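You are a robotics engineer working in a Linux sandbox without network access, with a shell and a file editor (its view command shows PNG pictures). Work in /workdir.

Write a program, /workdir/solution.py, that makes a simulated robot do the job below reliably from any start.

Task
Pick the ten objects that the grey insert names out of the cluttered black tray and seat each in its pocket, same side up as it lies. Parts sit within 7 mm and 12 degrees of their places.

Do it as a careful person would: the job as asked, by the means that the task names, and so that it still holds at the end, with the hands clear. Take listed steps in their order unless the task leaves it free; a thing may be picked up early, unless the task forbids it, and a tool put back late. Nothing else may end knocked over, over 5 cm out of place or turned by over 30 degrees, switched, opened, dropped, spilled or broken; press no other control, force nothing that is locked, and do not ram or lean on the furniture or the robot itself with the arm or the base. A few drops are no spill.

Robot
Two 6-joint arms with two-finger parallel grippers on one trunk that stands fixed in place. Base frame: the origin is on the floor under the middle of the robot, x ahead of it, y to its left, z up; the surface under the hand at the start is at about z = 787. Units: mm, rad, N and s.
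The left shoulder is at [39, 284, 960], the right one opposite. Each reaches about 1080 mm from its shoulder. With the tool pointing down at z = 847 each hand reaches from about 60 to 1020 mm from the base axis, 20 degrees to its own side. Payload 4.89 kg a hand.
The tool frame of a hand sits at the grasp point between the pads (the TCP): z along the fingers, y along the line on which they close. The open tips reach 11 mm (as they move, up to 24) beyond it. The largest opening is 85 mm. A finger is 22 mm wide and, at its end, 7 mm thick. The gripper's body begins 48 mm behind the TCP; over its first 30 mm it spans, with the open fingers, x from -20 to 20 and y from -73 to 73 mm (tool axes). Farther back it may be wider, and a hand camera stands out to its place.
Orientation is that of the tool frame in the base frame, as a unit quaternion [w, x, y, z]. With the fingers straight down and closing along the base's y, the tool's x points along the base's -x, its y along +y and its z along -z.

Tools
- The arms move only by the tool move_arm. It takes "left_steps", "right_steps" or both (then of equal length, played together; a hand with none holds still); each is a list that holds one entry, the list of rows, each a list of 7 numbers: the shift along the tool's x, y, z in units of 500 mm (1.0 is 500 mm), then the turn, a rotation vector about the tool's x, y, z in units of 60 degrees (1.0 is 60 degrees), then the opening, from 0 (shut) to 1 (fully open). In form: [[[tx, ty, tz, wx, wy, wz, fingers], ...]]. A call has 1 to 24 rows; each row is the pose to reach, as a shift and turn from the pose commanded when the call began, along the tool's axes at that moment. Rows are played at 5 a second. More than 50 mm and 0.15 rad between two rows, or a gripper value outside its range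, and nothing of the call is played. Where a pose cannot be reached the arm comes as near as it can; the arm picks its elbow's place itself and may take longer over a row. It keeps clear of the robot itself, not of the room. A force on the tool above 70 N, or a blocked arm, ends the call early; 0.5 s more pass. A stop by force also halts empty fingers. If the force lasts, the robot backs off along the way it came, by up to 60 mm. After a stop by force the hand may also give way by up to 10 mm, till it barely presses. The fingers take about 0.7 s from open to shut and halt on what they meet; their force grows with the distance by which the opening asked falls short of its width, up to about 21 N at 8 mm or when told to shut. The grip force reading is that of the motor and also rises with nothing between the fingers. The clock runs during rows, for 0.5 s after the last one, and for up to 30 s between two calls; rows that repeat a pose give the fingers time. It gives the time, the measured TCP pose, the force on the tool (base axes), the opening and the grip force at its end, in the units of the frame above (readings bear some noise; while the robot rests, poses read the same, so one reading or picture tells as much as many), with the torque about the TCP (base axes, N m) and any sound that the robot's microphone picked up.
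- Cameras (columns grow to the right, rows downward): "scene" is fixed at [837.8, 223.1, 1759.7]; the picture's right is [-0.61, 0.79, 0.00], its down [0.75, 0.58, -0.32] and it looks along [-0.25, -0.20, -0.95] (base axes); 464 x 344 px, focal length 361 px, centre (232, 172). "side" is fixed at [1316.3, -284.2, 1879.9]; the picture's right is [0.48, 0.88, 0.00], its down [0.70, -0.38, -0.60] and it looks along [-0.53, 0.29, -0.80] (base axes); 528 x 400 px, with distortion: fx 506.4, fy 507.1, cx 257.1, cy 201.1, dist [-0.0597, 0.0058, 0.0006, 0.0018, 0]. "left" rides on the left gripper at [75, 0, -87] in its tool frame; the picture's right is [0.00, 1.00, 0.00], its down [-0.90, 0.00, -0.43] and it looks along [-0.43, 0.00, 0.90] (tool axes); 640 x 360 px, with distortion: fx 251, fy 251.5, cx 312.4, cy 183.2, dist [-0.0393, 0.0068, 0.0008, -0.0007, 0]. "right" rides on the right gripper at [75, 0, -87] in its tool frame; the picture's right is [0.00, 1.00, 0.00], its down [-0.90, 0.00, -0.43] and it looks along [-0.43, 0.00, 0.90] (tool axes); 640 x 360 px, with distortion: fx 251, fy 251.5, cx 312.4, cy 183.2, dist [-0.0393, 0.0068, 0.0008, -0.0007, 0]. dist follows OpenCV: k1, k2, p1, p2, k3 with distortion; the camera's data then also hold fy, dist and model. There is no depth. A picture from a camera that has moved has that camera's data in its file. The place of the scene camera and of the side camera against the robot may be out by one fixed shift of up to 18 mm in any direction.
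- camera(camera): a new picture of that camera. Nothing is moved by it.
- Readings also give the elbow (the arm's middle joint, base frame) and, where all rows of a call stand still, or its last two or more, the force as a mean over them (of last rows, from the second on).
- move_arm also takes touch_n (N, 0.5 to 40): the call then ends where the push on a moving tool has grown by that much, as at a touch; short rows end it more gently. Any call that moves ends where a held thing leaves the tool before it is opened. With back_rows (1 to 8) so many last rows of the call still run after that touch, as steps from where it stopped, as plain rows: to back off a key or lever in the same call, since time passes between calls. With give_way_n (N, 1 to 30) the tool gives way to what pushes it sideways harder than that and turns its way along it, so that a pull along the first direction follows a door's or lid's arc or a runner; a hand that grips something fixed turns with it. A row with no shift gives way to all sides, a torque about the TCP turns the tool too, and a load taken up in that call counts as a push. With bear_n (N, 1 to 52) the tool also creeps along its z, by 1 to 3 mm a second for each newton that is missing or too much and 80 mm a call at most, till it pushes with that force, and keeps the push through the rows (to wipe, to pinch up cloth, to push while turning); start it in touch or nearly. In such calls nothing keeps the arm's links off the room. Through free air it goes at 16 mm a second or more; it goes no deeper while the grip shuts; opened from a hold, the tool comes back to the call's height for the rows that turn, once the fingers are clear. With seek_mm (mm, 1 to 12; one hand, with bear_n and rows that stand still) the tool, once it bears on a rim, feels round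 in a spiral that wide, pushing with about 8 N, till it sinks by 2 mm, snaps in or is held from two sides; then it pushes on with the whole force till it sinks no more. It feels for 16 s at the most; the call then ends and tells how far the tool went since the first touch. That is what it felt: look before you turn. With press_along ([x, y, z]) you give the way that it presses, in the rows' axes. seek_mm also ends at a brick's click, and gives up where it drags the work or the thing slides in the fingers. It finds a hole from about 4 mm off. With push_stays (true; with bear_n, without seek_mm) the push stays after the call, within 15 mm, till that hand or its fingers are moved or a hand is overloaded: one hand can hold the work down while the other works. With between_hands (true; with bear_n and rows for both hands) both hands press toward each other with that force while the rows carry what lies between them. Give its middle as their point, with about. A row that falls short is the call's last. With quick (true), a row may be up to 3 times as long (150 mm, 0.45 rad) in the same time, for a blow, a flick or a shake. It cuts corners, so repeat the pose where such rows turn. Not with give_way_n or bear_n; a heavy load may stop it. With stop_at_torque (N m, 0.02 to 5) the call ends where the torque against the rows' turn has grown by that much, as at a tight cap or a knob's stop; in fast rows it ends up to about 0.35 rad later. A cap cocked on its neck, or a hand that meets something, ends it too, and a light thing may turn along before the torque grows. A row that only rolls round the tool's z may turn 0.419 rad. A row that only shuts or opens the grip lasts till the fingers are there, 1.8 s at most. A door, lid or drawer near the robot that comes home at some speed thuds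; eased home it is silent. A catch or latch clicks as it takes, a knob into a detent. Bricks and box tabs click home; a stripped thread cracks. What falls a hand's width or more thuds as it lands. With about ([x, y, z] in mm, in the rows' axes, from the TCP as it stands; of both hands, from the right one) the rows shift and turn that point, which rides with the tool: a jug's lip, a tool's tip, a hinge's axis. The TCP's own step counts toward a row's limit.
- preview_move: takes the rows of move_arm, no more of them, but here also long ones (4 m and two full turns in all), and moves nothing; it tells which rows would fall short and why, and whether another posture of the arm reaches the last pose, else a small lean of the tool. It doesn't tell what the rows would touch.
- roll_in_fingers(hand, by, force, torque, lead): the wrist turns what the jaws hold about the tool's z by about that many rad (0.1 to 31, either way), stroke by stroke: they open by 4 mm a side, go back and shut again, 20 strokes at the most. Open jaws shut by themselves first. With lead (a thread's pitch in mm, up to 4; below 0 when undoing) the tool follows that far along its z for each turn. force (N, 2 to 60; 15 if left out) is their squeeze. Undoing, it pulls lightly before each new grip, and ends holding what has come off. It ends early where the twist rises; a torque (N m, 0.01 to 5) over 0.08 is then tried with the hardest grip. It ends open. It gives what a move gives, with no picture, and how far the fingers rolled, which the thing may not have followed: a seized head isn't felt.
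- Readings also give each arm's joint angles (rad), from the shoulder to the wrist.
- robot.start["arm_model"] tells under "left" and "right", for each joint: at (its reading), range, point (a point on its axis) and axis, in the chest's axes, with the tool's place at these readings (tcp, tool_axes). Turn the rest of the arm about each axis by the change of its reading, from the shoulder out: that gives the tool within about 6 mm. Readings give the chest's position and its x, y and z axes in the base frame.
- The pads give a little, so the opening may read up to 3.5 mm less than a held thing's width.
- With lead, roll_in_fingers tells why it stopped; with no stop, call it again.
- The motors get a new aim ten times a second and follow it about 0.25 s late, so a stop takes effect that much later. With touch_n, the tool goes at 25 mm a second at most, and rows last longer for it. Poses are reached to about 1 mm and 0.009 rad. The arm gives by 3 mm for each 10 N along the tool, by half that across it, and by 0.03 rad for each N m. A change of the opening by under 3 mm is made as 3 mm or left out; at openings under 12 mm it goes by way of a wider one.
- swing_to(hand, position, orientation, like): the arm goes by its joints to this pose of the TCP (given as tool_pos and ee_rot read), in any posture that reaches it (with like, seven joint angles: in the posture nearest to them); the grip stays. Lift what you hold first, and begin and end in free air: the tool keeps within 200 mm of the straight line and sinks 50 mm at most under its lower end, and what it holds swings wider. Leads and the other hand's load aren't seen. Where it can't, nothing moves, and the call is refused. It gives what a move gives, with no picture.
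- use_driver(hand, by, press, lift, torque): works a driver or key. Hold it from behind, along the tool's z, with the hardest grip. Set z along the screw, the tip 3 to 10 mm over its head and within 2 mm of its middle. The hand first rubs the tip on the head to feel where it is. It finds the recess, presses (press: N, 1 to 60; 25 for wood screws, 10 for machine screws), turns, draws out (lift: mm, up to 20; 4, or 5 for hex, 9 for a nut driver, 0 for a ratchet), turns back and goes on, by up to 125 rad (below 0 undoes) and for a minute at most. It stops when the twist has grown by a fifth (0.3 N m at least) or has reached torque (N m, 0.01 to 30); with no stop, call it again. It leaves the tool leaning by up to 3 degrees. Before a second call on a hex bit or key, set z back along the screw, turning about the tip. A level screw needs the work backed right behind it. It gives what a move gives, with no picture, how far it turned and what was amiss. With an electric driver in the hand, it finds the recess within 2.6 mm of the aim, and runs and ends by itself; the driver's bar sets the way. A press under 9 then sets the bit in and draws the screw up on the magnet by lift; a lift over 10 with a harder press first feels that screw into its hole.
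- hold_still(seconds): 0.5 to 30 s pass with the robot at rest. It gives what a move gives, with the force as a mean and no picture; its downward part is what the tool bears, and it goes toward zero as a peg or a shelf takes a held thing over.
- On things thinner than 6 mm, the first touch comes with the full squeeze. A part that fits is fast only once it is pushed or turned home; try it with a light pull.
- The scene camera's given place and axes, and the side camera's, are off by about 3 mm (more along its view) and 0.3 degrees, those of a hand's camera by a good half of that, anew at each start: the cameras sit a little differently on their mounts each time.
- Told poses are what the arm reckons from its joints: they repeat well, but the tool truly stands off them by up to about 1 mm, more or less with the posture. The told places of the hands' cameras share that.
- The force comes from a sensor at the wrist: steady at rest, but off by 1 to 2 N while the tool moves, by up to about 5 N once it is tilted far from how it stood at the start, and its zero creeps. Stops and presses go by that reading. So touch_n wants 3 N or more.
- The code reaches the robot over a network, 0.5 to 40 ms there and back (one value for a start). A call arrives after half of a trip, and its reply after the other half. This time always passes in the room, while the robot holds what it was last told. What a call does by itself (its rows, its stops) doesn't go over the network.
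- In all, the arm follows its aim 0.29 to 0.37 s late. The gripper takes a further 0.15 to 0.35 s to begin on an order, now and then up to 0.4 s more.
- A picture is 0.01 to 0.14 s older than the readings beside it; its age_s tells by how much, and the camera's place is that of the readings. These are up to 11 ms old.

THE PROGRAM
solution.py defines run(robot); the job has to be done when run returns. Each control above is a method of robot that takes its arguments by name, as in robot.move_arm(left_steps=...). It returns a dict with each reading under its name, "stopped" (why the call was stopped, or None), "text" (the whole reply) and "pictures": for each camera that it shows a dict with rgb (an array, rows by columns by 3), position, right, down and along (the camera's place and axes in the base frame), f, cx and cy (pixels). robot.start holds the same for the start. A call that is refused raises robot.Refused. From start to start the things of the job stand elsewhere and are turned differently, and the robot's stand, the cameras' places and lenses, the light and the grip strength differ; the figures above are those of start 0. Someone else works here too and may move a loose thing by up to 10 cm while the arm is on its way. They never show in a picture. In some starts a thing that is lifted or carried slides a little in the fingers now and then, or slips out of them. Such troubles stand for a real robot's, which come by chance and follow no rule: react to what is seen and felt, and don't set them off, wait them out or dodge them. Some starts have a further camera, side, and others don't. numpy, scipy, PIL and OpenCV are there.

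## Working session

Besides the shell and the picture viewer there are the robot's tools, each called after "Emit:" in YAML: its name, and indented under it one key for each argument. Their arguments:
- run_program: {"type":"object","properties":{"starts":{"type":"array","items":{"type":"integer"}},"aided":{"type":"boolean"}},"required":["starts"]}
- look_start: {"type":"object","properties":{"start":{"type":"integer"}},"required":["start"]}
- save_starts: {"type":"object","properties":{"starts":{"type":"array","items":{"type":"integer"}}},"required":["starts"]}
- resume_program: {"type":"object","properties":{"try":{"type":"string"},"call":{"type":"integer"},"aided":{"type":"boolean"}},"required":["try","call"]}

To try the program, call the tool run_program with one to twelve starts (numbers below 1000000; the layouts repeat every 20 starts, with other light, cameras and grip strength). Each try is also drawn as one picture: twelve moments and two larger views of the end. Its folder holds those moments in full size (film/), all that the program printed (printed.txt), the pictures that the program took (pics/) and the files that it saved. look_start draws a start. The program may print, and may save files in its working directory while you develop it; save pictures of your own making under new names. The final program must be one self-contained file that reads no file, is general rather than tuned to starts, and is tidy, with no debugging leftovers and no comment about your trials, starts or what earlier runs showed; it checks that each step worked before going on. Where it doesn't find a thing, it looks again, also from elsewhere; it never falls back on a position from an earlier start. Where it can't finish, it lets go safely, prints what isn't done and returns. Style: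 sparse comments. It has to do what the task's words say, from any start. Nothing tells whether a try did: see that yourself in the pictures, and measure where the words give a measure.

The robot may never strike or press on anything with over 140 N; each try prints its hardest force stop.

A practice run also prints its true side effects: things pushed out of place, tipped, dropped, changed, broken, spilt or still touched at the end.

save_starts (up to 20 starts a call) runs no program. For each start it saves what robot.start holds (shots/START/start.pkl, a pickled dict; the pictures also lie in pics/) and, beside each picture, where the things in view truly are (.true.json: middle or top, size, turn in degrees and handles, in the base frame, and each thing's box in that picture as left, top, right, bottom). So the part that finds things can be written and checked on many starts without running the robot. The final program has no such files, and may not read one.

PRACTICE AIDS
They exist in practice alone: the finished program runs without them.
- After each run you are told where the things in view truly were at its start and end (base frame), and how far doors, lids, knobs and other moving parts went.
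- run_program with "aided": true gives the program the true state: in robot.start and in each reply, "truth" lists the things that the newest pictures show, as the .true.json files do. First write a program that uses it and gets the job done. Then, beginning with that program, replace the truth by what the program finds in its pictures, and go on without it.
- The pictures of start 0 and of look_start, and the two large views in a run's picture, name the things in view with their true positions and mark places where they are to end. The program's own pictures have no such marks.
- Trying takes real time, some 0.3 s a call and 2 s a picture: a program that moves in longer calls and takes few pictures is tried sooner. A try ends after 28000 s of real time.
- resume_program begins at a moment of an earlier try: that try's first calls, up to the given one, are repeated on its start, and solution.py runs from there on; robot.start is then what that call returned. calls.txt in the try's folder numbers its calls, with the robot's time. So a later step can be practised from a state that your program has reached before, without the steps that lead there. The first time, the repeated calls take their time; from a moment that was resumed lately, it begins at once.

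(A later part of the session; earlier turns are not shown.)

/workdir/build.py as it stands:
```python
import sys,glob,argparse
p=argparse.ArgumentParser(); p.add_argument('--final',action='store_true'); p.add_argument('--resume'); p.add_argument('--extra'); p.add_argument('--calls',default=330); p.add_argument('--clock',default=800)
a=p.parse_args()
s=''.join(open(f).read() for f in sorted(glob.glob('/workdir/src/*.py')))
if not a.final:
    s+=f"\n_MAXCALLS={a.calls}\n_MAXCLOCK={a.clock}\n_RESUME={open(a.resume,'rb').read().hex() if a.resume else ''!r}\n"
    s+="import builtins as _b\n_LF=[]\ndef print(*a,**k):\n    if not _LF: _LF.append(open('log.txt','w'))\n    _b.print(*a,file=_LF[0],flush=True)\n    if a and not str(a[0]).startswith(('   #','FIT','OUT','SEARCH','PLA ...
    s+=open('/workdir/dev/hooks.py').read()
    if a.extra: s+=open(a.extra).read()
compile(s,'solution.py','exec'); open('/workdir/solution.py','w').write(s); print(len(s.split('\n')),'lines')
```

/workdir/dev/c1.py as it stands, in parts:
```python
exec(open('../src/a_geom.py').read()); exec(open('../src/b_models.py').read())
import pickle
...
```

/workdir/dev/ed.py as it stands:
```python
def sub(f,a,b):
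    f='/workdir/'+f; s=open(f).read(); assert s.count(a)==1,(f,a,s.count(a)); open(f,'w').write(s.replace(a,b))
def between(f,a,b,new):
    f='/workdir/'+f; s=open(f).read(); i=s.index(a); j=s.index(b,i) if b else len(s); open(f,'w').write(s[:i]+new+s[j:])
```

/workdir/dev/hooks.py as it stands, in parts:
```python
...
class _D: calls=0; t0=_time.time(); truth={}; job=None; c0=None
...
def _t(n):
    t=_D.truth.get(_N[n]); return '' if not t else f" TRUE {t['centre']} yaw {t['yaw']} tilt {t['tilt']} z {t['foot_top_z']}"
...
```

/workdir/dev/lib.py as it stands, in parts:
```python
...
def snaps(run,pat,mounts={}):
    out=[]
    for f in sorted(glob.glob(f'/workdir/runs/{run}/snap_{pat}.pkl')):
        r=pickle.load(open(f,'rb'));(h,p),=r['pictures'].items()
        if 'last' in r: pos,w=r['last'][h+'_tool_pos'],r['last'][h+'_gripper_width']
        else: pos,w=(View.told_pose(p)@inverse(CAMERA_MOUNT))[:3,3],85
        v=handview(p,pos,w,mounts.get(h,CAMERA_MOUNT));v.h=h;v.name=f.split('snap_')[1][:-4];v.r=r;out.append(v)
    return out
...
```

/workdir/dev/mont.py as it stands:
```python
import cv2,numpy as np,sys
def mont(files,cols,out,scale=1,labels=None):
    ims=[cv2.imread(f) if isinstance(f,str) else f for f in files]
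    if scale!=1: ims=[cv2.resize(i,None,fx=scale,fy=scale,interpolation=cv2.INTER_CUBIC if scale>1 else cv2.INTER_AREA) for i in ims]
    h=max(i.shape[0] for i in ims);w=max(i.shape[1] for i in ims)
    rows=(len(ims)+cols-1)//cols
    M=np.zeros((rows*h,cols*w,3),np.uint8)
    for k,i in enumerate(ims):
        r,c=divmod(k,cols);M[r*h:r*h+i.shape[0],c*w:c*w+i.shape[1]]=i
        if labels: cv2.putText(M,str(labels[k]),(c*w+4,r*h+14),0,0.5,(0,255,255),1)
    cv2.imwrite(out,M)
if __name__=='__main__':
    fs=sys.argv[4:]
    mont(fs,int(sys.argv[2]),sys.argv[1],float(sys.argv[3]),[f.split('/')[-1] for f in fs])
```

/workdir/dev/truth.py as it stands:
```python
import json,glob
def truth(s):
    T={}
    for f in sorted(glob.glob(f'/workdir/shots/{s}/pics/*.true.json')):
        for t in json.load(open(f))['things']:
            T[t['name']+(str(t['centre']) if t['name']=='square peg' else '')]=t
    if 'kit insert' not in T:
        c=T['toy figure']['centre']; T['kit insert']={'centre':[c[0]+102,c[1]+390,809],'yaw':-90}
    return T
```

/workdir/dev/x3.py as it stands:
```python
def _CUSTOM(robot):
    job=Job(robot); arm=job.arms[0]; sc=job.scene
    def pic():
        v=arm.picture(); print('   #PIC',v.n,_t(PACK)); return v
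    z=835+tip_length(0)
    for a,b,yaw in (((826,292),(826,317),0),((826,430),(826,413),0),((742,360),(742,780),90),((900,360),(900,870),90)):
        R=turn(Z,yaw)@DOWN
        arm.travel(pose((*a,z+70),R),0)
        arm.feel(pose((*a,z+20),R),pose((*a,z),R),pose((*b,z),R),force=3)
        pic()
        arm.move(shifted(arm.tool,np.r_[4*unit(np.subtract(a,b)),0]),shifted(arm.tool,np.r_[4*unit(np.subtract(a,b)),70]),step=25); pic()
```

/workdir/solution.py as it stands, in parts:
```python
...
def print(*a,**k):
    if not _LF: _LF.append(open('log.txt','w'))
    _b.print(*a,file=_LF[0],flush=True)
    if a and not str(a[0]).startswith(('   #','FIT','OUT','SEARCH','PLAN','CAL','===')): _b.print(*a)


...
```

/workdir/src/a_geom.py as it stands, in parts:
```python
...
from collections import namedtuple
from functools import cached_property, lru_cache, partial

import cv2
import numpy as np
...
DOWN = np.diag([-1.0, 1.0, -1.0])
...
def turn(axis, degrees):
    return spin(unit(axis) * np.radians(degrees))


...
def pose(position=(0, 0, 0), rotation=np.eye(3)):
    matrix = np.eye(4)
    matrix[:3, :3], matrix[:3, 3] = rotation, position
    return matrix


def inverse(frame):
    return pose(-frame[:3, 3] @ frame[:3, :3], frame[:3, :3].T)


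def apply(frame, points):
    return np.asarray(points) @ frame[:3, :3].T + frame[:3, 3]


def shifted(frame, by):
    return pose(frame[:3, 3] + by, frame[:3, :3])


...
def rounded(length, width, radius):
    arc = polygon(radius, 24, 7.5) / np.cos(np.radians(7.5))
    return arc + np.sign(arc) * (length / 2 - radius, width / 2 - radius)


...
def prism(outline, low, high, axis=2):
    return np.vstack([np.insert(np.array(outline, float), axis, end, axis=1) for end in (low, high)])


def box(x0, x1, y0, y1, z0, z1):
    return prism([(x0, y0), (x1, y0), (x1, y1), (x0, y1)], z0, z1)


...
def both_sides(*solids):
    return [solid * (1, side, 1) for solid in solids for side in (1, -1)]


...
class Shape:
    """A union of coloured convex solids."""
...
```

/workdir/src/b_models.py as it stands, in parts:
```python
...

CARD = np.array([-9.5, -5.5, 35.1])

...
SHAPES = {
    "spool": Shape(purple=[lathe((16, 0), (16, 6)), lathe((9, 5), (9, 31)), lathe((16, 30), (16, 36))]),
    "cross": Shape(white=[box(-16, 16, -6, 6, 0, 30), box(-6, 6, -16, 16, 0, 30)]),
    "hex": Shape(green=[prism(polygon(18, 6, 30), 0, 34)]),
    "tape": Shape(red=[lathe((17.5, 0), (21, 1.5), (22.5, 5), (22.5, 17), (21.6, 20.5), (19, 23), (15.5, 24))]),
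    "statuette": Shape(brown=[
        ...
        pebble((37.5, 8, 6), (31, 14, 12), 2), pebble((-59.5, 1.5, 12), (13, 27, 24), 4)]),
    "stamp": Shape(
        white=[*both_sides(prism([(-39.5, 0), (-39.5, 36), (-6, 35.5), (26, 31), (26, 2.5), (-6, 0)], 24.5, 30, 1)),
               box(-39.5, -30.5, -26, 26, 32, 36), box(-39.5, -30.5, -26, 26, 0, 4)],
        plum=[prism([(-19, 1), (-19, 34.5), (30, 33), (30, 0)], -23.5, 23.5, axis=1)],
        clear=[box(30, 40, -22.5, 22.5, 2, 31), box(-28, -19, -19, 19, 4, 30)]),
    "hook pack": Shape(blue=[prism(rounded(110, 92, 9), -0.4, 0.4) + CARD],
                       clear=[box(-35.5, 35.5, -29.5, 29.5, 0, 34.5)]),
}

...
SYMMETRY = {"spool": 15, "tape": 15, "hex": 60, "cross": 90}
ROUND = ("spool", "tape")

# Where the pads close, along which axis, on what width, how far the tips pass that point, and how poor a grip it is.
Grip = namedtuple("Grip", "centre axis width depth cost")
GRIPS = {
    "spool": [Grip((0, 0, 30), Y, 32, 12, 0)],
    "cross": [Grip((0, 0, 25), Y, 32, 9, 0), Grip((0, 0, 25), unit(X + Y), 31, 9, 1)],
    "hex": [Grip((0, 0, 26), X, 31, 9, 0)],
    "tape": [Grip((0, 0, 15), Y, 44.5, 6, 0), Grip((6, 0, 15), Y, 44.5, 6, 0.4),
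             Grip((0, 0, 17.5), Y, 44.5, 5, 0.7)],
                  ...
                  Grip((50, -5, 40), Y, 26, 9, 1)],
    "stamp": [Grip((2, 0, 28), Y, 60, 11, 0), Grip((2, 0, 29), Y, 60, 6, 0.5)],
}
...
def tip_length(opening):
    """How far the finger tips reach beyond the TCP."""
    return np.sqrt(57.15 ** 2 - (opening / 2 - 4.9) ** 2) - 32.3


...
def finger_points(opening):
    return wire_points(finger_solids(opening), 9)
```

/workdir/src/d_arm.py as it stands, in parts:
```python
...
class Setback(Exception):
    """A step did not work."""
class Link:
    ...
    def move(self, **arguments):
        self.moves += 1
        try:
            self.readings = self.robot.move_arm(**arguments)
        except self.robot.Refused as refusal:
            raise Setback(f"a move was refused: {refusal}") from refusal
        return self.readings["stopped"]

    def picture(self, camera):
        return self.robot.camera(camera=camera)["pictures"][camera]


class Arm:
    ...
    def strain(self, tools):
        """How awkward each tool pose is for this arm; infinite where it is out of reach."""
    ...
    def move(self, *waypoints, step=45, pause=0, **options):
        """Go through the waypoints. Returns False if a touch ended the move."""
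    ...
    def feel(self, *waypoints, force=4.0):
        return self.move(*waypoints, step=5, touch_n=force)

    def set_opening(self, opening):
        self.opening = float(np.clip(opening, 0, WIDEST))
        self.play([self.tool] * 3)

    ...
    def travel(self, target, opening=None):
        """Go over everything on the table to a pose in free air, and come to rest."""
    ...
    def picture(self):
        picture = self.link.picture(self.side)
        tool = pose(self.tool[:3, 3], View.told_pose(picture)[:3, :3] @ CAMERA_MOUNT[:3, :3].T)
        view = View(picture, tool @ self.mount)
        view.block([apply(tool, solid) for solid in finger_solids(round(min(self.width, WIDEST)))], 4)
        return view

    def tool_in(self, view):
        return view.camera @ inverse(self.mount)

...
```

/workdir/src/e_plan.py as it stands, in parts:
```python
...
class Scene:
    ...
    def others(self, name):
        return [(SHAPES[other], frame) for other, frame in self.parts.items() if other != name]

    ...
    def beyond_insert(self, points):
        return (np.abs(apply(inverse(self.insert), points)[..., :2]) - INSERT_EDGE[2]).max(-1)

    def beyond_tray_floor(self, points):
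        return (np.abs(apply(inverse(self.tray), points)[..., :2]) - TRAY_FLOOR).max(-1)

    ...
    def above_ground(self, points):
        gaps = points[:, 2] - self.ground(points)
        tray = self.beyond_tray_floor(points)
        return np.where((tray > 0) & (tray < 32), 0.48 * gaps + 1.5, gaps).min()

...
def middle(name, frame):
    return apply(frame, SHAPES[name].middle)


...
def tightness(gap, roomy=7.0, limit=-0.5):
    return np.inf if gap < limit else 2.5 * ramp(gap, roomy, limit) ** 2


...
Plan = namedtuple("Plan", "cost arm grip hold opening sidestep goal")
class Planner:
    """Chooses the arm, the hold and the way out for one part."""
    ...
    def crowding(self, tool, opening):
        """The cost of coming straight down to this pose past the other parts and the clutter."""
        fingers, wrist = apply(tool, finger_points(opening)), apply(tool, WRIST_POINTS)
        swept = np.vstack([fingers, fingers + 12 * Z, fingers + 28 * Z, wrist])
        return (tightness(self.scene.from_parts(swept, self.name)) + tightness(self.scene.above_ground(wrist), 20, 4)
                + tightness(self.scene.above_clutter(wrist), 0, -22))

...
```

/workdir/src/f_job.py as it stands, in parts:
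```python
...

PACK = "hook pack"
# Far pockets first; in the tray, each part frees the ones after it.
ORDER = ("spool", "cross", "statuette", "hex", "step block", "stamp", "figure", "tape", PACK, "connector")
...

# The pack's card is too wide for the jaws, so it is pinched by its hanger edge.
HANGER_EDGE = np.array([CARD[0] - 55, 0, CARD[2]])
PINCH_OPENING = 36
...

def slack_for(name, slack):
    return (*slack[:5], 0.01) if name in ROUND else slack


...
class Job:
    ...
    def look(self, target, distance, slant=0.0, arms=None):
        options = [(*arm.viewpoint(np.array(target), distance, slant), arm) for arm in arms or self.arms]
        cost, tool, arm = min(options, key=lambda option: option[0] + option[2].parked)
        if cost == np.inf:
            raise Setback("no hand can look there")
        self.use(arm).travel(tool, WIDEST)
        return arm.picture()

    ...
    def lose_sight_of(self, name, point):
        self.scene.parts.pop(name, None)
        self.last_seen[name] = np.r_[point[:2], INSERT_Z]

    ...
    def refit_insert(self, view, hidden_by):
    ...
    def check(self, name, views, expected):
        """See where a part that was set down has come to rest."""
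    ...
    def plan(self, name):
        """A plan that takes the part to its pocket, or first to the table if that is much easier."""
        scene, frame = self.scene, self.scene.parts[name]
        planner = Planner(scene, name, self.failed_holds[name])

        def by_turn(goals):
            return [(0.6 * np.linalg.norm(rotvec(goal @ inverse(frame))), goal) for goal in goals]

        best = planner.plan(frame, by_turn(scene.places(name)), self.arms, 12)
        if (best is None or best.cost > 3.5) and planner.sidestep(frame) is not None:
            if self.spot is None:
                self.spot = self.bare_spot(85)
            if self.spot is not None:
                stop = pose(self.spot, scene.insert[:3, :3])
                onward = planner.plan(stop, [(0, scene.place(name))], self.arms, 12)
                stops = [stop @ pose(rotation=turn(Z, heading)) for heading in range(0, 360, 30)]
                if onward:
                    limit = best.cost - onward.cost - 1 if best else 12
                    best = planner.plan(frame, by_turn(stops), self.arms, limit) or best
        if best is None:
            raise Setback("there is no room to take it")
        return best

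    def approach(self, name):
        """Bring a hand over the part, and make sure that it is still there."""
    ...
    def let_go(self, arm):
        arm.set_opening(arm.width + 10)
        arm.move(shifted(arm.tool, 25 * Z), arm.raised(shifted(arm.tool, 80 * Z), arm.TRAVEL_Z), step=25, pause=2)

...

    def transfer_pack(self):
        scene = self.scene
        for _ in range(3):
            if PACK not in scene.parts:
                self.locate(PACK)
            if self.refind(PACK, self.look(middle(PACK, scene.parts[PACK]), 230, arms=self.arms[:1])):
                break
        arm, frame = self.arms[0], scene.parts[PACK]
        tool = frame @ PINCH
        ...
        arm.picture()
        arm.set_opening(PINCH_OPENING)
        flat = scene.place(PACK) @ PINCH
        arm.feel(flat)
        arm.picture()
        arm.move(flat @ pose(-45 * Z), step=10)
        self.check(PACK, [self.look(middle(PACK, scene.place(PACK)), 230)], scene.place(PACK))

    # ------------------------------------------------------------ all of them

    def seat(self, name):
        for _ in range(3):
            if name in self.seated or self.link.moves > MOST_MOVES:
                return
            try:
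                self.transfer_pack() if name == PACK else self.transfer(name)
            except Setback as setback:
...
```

```bash
cd /workdir/dev; python - <<'E'
from lib import *
vs=snaps('011_start9','0[12][46]')
ims=[v.rgb[:,:,::-1].astype(np.uint8) for v in vs[:2]]
a=cv2.resize(cv2.imread('../shots/9/pics/000_side.png'),(640,485)); b=cv2.resize(cv2.imread(sorted(glob.glob('../runs/011_start9/film/*'))[-1]),(640,485))
cv2.imwrite('../view/a.png',np.vstack([np.hstack(ims),np.hstack([a,b])]))
for v in vs: print(v.r['last']['text'][:900])
E
```

```text
clock: 321.1
left_tool_pos: [742.2, 668.9, 859.0]
left_ee_rot: [0.0, 0.707, -0.707, 0.0]
left_wrist_force: [0.9, -2.0, 0.5]
left_ft_torque: [0.09, 0.1, 0.01]
left_gripper_width: 0.0
left_grip_force: 19.4
left_joint angles: [-0.536, 0.686, 0.0, 1.384, 2.07, 1.571, 1.035]
left_elbow: [295.0, 552.1, 1289.0]
right_tool_pos: [399.2, -538.8, 1117.3]
right_ee_rot: [0.003, 0.003, 1.0, -0.001]
right_wrist_force: [0.0, -0.1, 0.4]
right_ft_torque: [0.02, -0.01, 0.0]
right_gripper_width: 85.3
right_grip_force: 0.1
right_joint angles: [-0.721, -0.386, 0.0, 1.944, 1.564, 1.569, -0.716]
right_elbow: [-56.0, -309.1, 1354.2]
left joints allow a turn about the tool's z of: [4.014, -1.92]
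chest position: [-0.2, -0.0, 959.9]
chest axes: [[1.0, 0.0001, 0.0], [-0.0001, 1.0, 0.0], [0.0, 0.0, 1.0]]
stopped in row 9 (left hand): the force on the tool changed by as much as was asked; the commanded pose now lies o
clock: 344.3
left_tool_pos: [900.0, 668.8, 859.6]
left_ee_rot: [0.0, -0.707, 0.707, 0.003]
left_wrist_force: [1.5, -2.4, -0.2]
left_ft_torque: [0.08, 0.09, 0.0]
left_gripper_width: 0.0
left_grip_force: 19.4
left_joint angles: [-0.44, 1.096, 0.0, 0.607, 1.702, 1.576, 1.129]
left_elbow: [404.9, 575.0, 1153.9]
right_tool_pos: [399.1, -539.0, 1117.3]
right_ee_rot: [0.003, 0.003, 1.0, -0.001]
right_wrist_force: [0.2, 0.0, 0.6]
right_ft_torque: [-0.01, 0.0, -0.02]
right_gripper_width: 85.3
right_grip_force: 0.1
right_joint angles: [-0.721, -0.386, 0.0, 1.944, 1.564, 1.569, -0.716]
right_elbow: [-56.0, -309.1, 1354.2]
left joints allow a turn about the tool's z of: [4.189, -1.92]
chest position: [-0.2, -0.0, 959.9]
chest axes: [[1.0, 0.0001, 0.0], [-0.0001, 1.0, 0.0], [0.0, 0.0, 1.0]]
stopped in row 9 (left hand): the force on the tool changed by as much as was asked; the commanded pose now lie
clock: 345.9
left_tool_pos: [900.0, 664.7, 929.8]
left_ee_rot: [-0.002, 0.707, -0.707, -0.003]
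left_wrist_force: [0.4, -0.2, -0.5]
left_ft_torque: [0.05, 0.04, 0.0]
left_gripper_width: 0.0
left_grip_force: 19.3
left_joint angles: [-0.435, 1.066, 0.0, 0.489, 1.557, 1.578, 1.134]
left_elbow: [399.9, 571.2, 1165.1]
right_tool_pos: [399.1, -539.0, 1117.3]
right_ee_rot: [0.003, 0.003, 1.0, -0.001]
right_wrist_force: [0.2, -0.3, 0.2]
right_ft_torque: [0.03, -0.01, -0.01]
right_gripper_width: 85.3
right_grip_force: 0.1
right_joint angles: [-0.721, -0.386, 0.0, 1.944, 1.564, 1.569, -0.716]
right_elbow: [-56.0, -309.1, 1354.2]
left joints allow a turn about the tool's z of: [4.189, -1.92]
chest position: [-0.2, -0.0, 959.9]
chest axes: [[1.0, 0.0, 0.0], [0.0, 1.0, 0.0], [0.0, 0.0, 1.0]]
```

View /workdir/view/a.png

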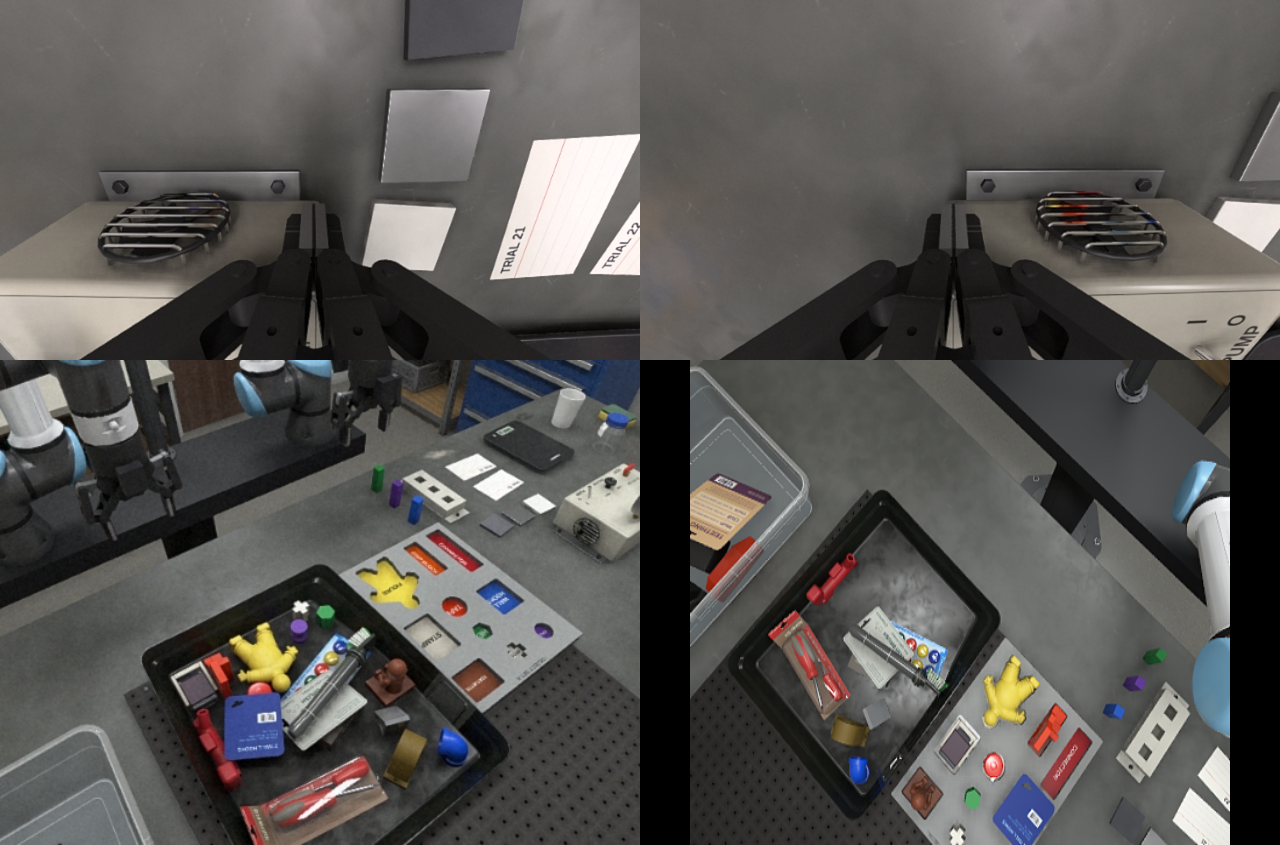

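```bash
cd /workdir && sed -i 's/for a,b,yaw in .*/for a,b,yaw in (((826,425),(826,390),0),((826,285),(826,322),0),((826,430),(826,409),0),((742,357),(775,357),90),((900,357),(860,357),90)):/; s/force=3)/force=4)/' dev/x3.py && python build.py --extra dev/x3.py --resume runs/009_start9/state_023.pkl --calls 60 --clock 200
```

```text
1572 lines
```

Emit:
resume_program:
  try: "009_start9"
  call: 148
  aided: true

```text
start 9: the program ran to its end; ended at 327 s after 25 calls; force stops 0; side effects: none; picture: runs/012_start9/film.png
truly, at the start (base frame, mm): toy figure middle [688.0, -120.0, 824.0], turned -93.0 degrees; printed step block middle [667.0, -200.0, 840.0], turned -94.0 degrees; wall hook pack middle [790.0, -206.0, 821.0], turned -119.0 degrees; pipe connector middle [787.0, -275.0, 828.0], turned -90.0 degrees; self-inking stamp middle [661.0, -251.0, 821.0], turned 89.0 degrees; round tape measure middle [738.0, -164.0, 815.0], turned -90.0 degrees; hex prism middle [667.0, 31.0, 820.0], turned 0.0 degrees; spool middle [667.0, -32.0, 821.0], turned -90.0 degrees; cross block middle [626.0, 0.0, 818.0], turned -90.0 degrees; printed statuette middle [853.0, 39.0, 846.0], turned -90.0 degrees; square peg middle [530.0, 402.0, 822.0], turned -78.0 degrees; stamp grip middle [675.0, -252.0, 820.0], slid to -0.0 (shut 0.0, open 11.0); square peg middle [455.0, 406.0, 822.0], turned -84.0 degrees; square peg middle [380.0, 410.0, 822.0], turned -90.0 degrees; kit insert middle [790.0, 270.0, 809.0], turned -90.0 degrees; magnet pack middle [773.0, -51.0, 809.0], turned -70.0 degrees
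truly, at the end (base frame, mm): toy figure middle [678.0, 197.0, 827.0], turned -91.0 degrees; printed step block middle [660.0, 310.0, 843.0], turned -90.0 degrees; wall hook pack middle [812.0, 358.0, 824.0], turned -90.0 degrees; pipe connector middle [787.0, -275.0, 828.0], turned -90.0 degrees; self-inking stamp middle [815.0, 172.0, 824.0], turned 90.0 degrees; round tape measure middle [794.0, 259.0, 818.0], turned -91.0 degrees; hex prism middle [870.0, 262.0, 823.0], turned -31.0 degrees; spool middle [940.0, 362.0, 824.0], turned -91.0 degrees; cross block middle [941.0, 280.0, 821.0], turned -90.0 degrees; printed statuette middle [940.0, 172.0, 849.0], turned -90.0 degrees; kit insert middle [790.0, 270.0, 809.0], turned -90.0 degrees; stamp grip middle [829.0, 172.0, 823.0], slid to -0.0 (shut 0.0, open 11.0); empty blister middle [945.0, 78.0, 840.0], turned -90.0 degrees; felt sample tile middle [662.0, 559.0, 791.0], turned -84.0 degrees; pipe elbow middle [1008.0, 38.0, 833.0], turned -142.0 degrees; square peg middle [530.0, 402.0, 822.0], turned -78.0 degrees
truly, parts that move: stamp grip slides from 0 (shut) to 11 (open) mm: -0 at the start, -0 to -0 on the way, -0 at the end
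real 45s calls 25
```

```bash
cd /workdir && cut -c1-140 runs/012_start9/log.txt | grep -v "travel\|_CUSTOM<run"
```

```text
   #2 290s l feel<_CUSTOM n24 [825.8, 397.1, 859.9] w0.0 g19.5 F[-0.4, 1.5, 0.1] stopped in row 24 (left hand): TOUCH; the commanded pose no
   #PIC 3  TRUE [812.0, 346.0, 824.0] yaw -91.0 tilt 0 z [806.0, 842.0]
   #PIC 5  TRUE [812.0, 346.0, 824.0] yaw -91.0 tilt 0 z [806.0, 841.0]
   #7 298s l feel<_CUSTOM n23 [826.0, 312.4, 860.2] w0.0 g19.3 F[1.4, -0.7, 0.1] stopped in row 23 (left hand): TOUCH; the commanded pose no
   #PIC 8  TRUE [812.0, 364.0, 824.0] yaw -90.0 tilt 0 z [806.0, 842.0]
   #PIC 10  TRUE [812.0, 364.0, 824.0] yaw -90.0 tilt 0 z [806.0, 841.0]
   #12 306s l feel<_CUSTOM n20 [826.2, 408.9, 860.0] w0.0 g20.0 F[0.9, 1.0, 0.0] 
   #PIC 13  TRUE [812.0, 357.0, 824.0] yaw -90.0 tilt 0 z [806.0, 842.0]
   #PIC 15  TRUE [812.0, 357.0, 824.0] yaw -90.0 tilt 0 z [806.0, 841.0]
   #17 317s l feel<_CUSTOM n23 [774.2, 356.8, 859.6] w0.0 g19.3 F[-1.4, 0.5, 0.2] 
   #PIC 18  TRUE [834.0, 357.0, 824.0] yaw -90.0 tilt 1 z [806.0, 842.0]
   #PIC 20  TRUE [834.0, 357.0, 824.0] yaw -90.0 tilt 0 z [806.0, 841.0]
   #22 326s l feel<_CUSTOM n24 [872.6, 357.4, 860.1] w0.0 g18.9 F[0.6, 0.7, -0.1] stopped in row 24 (left hand): TOUCH; the commanded pose n
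   #PIC 23  TRUE [811.0, 358.0, 824.0] yaw -90.0 tilt 0 z [806.0, 842.0]
   #PIC 25  TRUE [812.0, 358.0, 824.0] yaw -90.0 tilt 0 z [806.0, 841.0]
real 45s calls 25
```

```bash
cd /workdir && cat > dev/x3.py <<'E'
def _CUSTOM(robot):
    job=Job(robot); arm=job.arms[0]; sc=job.scene
    def pic(n):
        v=arm.picture(); print('   #PIC',v.n,_t(n), _D.truth.get('stamp grip')); return v
    T=pose((815,172,826+tip_length(60)),DOWN)
    arm.travel(shifted(T,90*Z),72); arm.feel(T); arm.set_opening(0); pic('stamp')
    arm.move(shifted(T,2*Z))
    for d in (16,-16):
        arm.move(shifted(T,(d,0,2)),step=1,touch_n=3); pic('stamp')
        arm.move(shifted(T,2*Z),step=4)
    arm.move(T); job.let_go(arm)
    z=835+tip_length(0)
    for a,b,yaw in (((742,357),(785,357),90),):
        R=turn(Z,yaw)@DOWN
        arm.travel(pose((*a,z+90),R),0)
        arm.feel(pose((*a,z+20),R),pose((*a,z),R),pose((*b,z),R),force=4)
        pic(PACK)
E
python build.py --extra dev/x3.py --resume runs/009_start9/state_023.pkl --calls 60 --clock 200
```

```text
1578 lines
```

Emit:
resume_program:
  try: "009_start9"
  call: 148
  aided: true

```text
start 9: the program ran to its end; ended at 316 s after 18 calls; force stops 0; side effects: none; picture: runs/013_start9/film.png
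truly, at the start (base frame, mm): toy figure middle [688.0, -120.0, 824.0], turned -93.0 degrees; printed step block middle [667.0, -200.0, 840.0], turned -94.0 degrees; wall hook pack middle [790.0, -206.0, 821.0], turned -119.0 degrees; pipe connector middle [787.0, -275.0, 828.0], turned -90.0 degrees; self-inking stamp middle [661.0, -251.0, 821.0], turned 89.0 degrees; round tape measure middle [738.0, -164.0, 815.0], turned -90.0 degrees; hex prism middle [667.0, 31.0, 820.0], turned 0.0 degrees; spool middle [667.0, -32.0, 821.0], turned -90.0 degrees; cross block middle [626.0, 0.0, 818.0], turned -90.0 degrees; printed statuette middle [853.0, 39.0, 846.0], turned -90.0 degrees; square peg middle [530.0, 402.0, 822.0], turned -78.0 degrees; stamp grip middle [675.0, -252.0, 820.0], slid to -0.0 (shut 0.0, open 11.0); square peg middle [455.0, 406.0, 822.0], turned -84.0 degrees; square peg middle [380.0, 410.0, 822.0], turned -90.0 degrees; kit insert middle [790.0, 270.0, 809.0], turned -90.0 degrees; magnet pack middle [773.0, -51.0, 809.0], turned -70.0 degrees
truly, at the end (base frame, mm): toy figure middle [680.0, 197.0, 827.0], turned -91.0 degrees; printed step block middle [662.0, 310.0, 843.0], turned -91.0 degrees; wall hook pack middle [837.0, 353.0, 824.0], turned -91.0 degrees; pipe connector middle [787.0, -275.0, 828.0], turned -90.0 degrees; self-inking stamp middle [816.0, 172.0, 824.0], turned 90.0 degrees; round tape measure middle [796.0, 259.0, 818.0], turned -92.0 degrees; hex prism middle [872.0, 262.0, 823.0], turned -31.0 degrees; spool middle [943.0, 361.0, 824.0], turned -91.0 degrees; cross block middle [944.0, 279.0, 821.0], turned -91.0 degrees; printed statuette middle [942.0, 171.0, 849.0], turned -90.0 degrees; kit insert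 middle [792.0, 270.0, 809.0], turned -90.0 degrees; stamp grip middle [831.0, 172.0, 823.0], slid to -0.0 (shut 0.0, open 11.0); felt sample tile middle [662.0, 559.0, 791.0], turned -84.0 degrees; square peg middle [530.0, 402.0, 822.0], turned -78.0 degrees; square peg middle [455.0, 406.0, 822.0], turned -84.0 degrees; empty blister middle [945.0, 78.0, 840.0], turned -90.0 degrees
truly, parts that move: stamp grip slides from 0 (shut) to 11 (open) mm: -0 at the start, -0 to -0 on the way, -0 at the end
real 35s calls 18
```

```bash
cd /workdir && cut -c1-200 runs/013_start9/log.txt | grep -v "travel"
```

```text
   #2 288s l feel<_CUSTOM n18 [815.4, 171.9, 845.1] w71.9 g0.0 F[0.1, 0.2, -0.4] 
   #3 291s l set_opening<_CUSTOM n3 [815.4, 172.0, 845.4] w60.0 g23.7 F[0.4, 0.3, -0.1] 
   #PIC 4  TRUE [815.0, 172.0, 824.0] yaw 90.0 tilt 92 z [805.0, 843.0] {'name': 'stamp grip', 'centre': [830.0, 172.0, 823.0], 'handles': [[861.0, 172.0, 823.0]], 'moves': 'slides', 'axis': [-1.0, 0.
   #5 292s l _CUSTOM<run n1 [815.0, 171.7, 846.7] w60.0 g23.8 F[0.2, 0.4, -0.3] 
   #6 295s l _CUSTOM<run n17 [824.0, 172.3, 846.1] w60.0 g23.6 F[-0.4, -0.1, -1.1] stopped in row 13 (left hand): TOUCH; the commanded pose now lies on the row's line, as far along as the tool 
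   #PIC 7  TRUE [824.0, 172.0, 824.0] yaw 90.0 tilt 92 z [805.0, 844.0] {'name': 'stamp grip', 'centre': [838.0, 172.0, 824.0], 'handles': [[869.0, 172.0, 823.0]], 'moves': 'slides', 'axis': [-1.0, 0.
   #8 296s l _CUSTOM<run n3 [815.1, 172.2, 847.9] w60.0 g23.8 F[0.3, -0.9, -1.0] 
   #9 299s l _CUSTOM<run n17 [808.6, 171.5, 847.6] w60.0 g23.6 F[1.0, -0.7, -1.1] stopped in row 10 (left hand): TOUCH; the commanded pose now lies on the row's line, as far along as the tool 
   #PIC 10  TRUE [808.0, 172.0, 826.0] yaw 90.0 tilt 91 z [807.0, 845.0] {'name': 'stamp grip', 'centre': [823.0, 172.0, 826.0], 'handles': [[854.0, 172.0, 825.0]], 'moves': 'slides', 'axis': [-1.0, 0
   #11 300s l _CUSTOM<run n2 [814.7, 172.1, 846.5] w60.0 g23.6 F[-0.4, -0.3, -0.4] 
   #12 301s l _CUSTOM<run n1 [814.8, 172.0, 845.6] w60.0 g23.9 F[0.4, -0.5, -1.2] 
   #13 302s l set_opening<let_go n3 [814.8, 172.0, 845.6] w69.9 g0.1 F[0.4, -0.6, -0.7] 
   #14 305s l let_go<_CUSTOM n7 [815.5, 172.4, 934.4] w69.9 g0.0 F[0.3, 0.6, 0.1] 
   #16 314s l feel<_CUSTOM n24 [764.8, 357.1, 859.7] w0.0 g17.7 F[-0.6, 0.1, 0.1] 
   #17 315s l feel<_CUSTOM n4 [774.7, 357.1, 859.6] w0.0 g17.4 F[0.5, 0.0, -0.2] stopped in row 4 (left hand): TOUCH; the commanded pose now lies on the row's line, as far along as the tool g
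   #PIC 18  TRUE [837.0, 353.0, 824.0] yaw -91.0 tilt 0 z [806.0, 842.0] {'name': 'stamp grip', 'centre': [831.0, 172.0, 823.0], 'handles': [[862.0, 172.0, 822.0]], 'moves': 'slides', 'axis': [-1.0, 0
real 35s calls 18
```

```bash
cd /workdir/dev && python - <<'E'
from ed import *
sub('src/b_models.py',"CARD = np.array([-9.5, -5.5, 35.1])","CARD = 35.1 * Z")
between('src/b_models.py','    "stamp": Shape(\n','}\n','''    "stamp": Shape(
        white=[*both_sides(prism([(-34.5, 0), (-34.5, 36), (-1, 35.5), (31, 31), (31, 2.5), (-1, 0)], 24.5, 30, 1)),
               box(-34.5, -25.5, -26, 26, 32, 36), box(-34.5, -25.5, -26, 26, 0, 4)],
        plum=[prism([(-14, 1), (-14, 34.5), (35, 33), (35, 0)], -23.5, 23.5, axis=1)],
        clear=[box(35, 43, -22.5, 22.5, 2, 31), box(-23, -14, -19, 19, 4, 30)]),
    "hook pack": Shape(blue=[prism(rounded(110, 92, 9), -0.4, 0.4) + CARD],
                       clear=[box(-20.5, 34.5, -18.5, 28.5, 0, 34.5)]),
''')
sub('src/b_models.py','"stamp": [Grip((2, 0, 28), Y, 60, 11, 0), Grip((2, 0, 29), Y, 60, 6, 0.5)],','"stamp": [Grip((7, 0, 28), Y, 60, 11, 0), Grip((7, 0, 29), Y, 60, 6, 0.5)],\n    "hook pack": [Grip((-55, 3, CARD[2]), Z, 0.8, 22, 0)],')
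sub('src/b_models.py','ROUND = ("spool", "tape")','ROUND = ("spool", "tape")\nPACK = "hook pack"')
open('/workdir/src/e_plan.py','a').write('''

class PackPlanner(Planner):
    """The pack's card is too wide for the jaws. They come at a slant round its hanger edge, and as they shut and
    rise the card swings into line with them. It is set down far end first."""
    GRIP, OPENING = GRIPS[PACK][0], 36
    IN_LINE = np.array([Y, Z, X]).T
    ROUND_EDGE = pose(GRIP.centre, turn(Y, 45) @ IN_LINE) @ pose((0, OPENING / 2 - 3, GRIP.depth - tip_length(OPENING)))
    SWUNG = pose(GRIP.centre, IN_LINE) @ pose((GRIP.depth - tip_length(0)) * Z) @ inverse(ROUND_EDGE)
    DIPPED = pose((31.5, -1, 0), turn(Y, 36)) @ pose(-34.5 * X)
    BACK = pose(-45 * Z)

    def sidestep(self, frame):
        return -35 * frame[:3, 0] * (self.scene.beyond_tray_floor(frame[:3, 3]) < 0)

    def plan(self, frame, goals, arms, limit):
        best = None
        for roll in (0, 180):
            hold = self.ROUND_EDGE @ pose(rotation=turn(Z, roll))
            tool = frame @ hold
            entry = tightness(self.scene.above_ground(apply(tool, finger_points(self.OPENING))), 5, -1)
            entry += max(self.crowding(shifted(tool, by), self.OPENING) for by in (0, self.sidestep(frame) + 10 * Z))
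            for arm, (cost, goal) in product(arms, goals):
                tools = np.array([tool, goal @ hold, goal @ self.DIPPED @ self.SWUNG @ hold])
                cost += entry + np.maximum(arm.strain(tools), arm.strain(pose(110 * Z) @ tools)).mean()
                cost += self.crowding(goal @ hold, self.OPENING) if cost < limit else 0
                if cost < limit:
                    best, limit = Plan(cost, arm, self.GRIP, hold, self.OPENING, self.sidestep(frame), goal), cost
        return best
''')
sub('src/a_geom.py',"from functools import cached_property, lru_cache, partial\n","from functools import cached_property, lru_cache, partial\nfrom itertools import product\n")
between('src/f_job.py','PACK = "hook pack"\n','# Far pockets','')
between('src/f_job.py',"\n# The pack's card is too wide","\n\ndef slack_for","")
sub('src/f_job.py',"planner = Planner(scene, name, self.failed_holds[name])","planner = (PackPlanner if name == PACK else Planner)(scene, name, self.failed_holds[name])")
between('src/f_job.py',"    def transfer_pack(self):","    # ------------------------------------------------------------ all of them",'''    def pinch(self, plan):
        arm, tool = plan.arm, self.scene.parts[PACK] @ plan.hold
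        self.lose_sight_of(PACK, self.scene.parts[PACK][:3, 3])
        arm.feel(tool @ PackPlanner.BACK, tool, force=5)
        if np.linalg.norm(arm.tool[:3, 3] - tool[:3, 3]) > 8:
            arm.move(arm.tool @ PackPlanner.BACK, step=10)
            raise Setback("the fingers did not get round the card")
        arm.set_opening(0)
        drawn = shifted(arm.tool, 10 * Z + plan.sidestep)
        arm.move(drawn, step=6)
        arm.move(shifted(drawn, 130 * Z), step=18)
        if not 0.4 < arm.width < 4:
            raise Setback("the card is not in the fingers")

    def transfer_pack(self):
        plan = self.approach(PACK)
        arm, goal = plan.arm, plan.goal
        self.pinch(plan)
        held = inverse(PackPlanner.SWUNG @ plan.hold)
        arm.travel(shifted(goal @ PackPlanner.DIPPED @ inverse(held), 100 * Z))
        if self.scene.beyond_insert(goal[:3, 3]) < 0:
            view = arm.picture()
            goal = self.refit_insert(view, self.scene.others(PACK) + [(SHAPES[PACK], arm.tool_in(view) @ held)]) @ goal
        dipped = goal @ PackPlanner.DIPPED @ inverse(held)
        arm.move(shifted(dipped, 30 * Z), step=25)
        arm.feel(shifted(dipped, 2 * Z), force=3)
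        arm.set_opening(plan.opening)
        arm.feel(goal @ plan.hold)
        arm.move(arm.tool @ PackPlanner.BACK, step=10)
        self.check(PACK, [self.look(middle(PACK, goal), 230, arms=[arm])], goal)

''')
E
cat p1.py
```

```text
from lib import *
ORDER=["spool","cross","statuette","hex","step block","stamp","figure","tape","hook pack","connector"]
arms=[Arm(None,'left'),Arm(None,'right')]
for s in map(int,sys.argv[1:]):
    T=truth(s); T3=truth(3); sc=Scene(); c=np.array(T['kit insert']['centre'][:2]+[819.]); sc.insert=pose(c); sc.tray=pose(c+[29,-384,43])
    sc.parts={n:shifted(tpose(n,T3[N[n]]),c-[690,170,819]) for n in SHAPES}
    print('--',s,c)
    for n in ORDER:
        if n!='hook pack':
            t=time.time(); F=sc.parts[n]
            goals=[(0.01*np.degrees(np.linalg.norm(rotvec(g@inverse(F)))),g) for g in sc.places(n)]
            P=Planner(sc,n); p=P.plan(F,goals,arms,12)
            if p:
                tl=F@p.hold; l,h=p.arm.lean_and_heading(tl)
                print(f'{n:11s} {p.cost:.1f} {p.arm.side:5s} grip{[g is p.grip for g in GRIPS[n]].index(True)} tilt {np.degrees(np.linalg.norm(l)):.0f} yaw {np.degrees(h):.0f} turn {np.degrees(rotvec(p.goal@inverse(F))[2]):.0f} op {p.opening} side {p.sidestep[:2].round()} entry {P.entry(F,p.grip,p.hold)[0]:.1f} gnd {sc.above_ground(apply(tl,finger_points(p.opening))):.1f} rel {np.array(P.release(p.goal,p.hold,p.grip.width)).round(1)} {time.time()-t:.1f}s')
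            else: print(n,None,round(time.time()-t,1))
        sc.parts[n]=sc.place(n)
```

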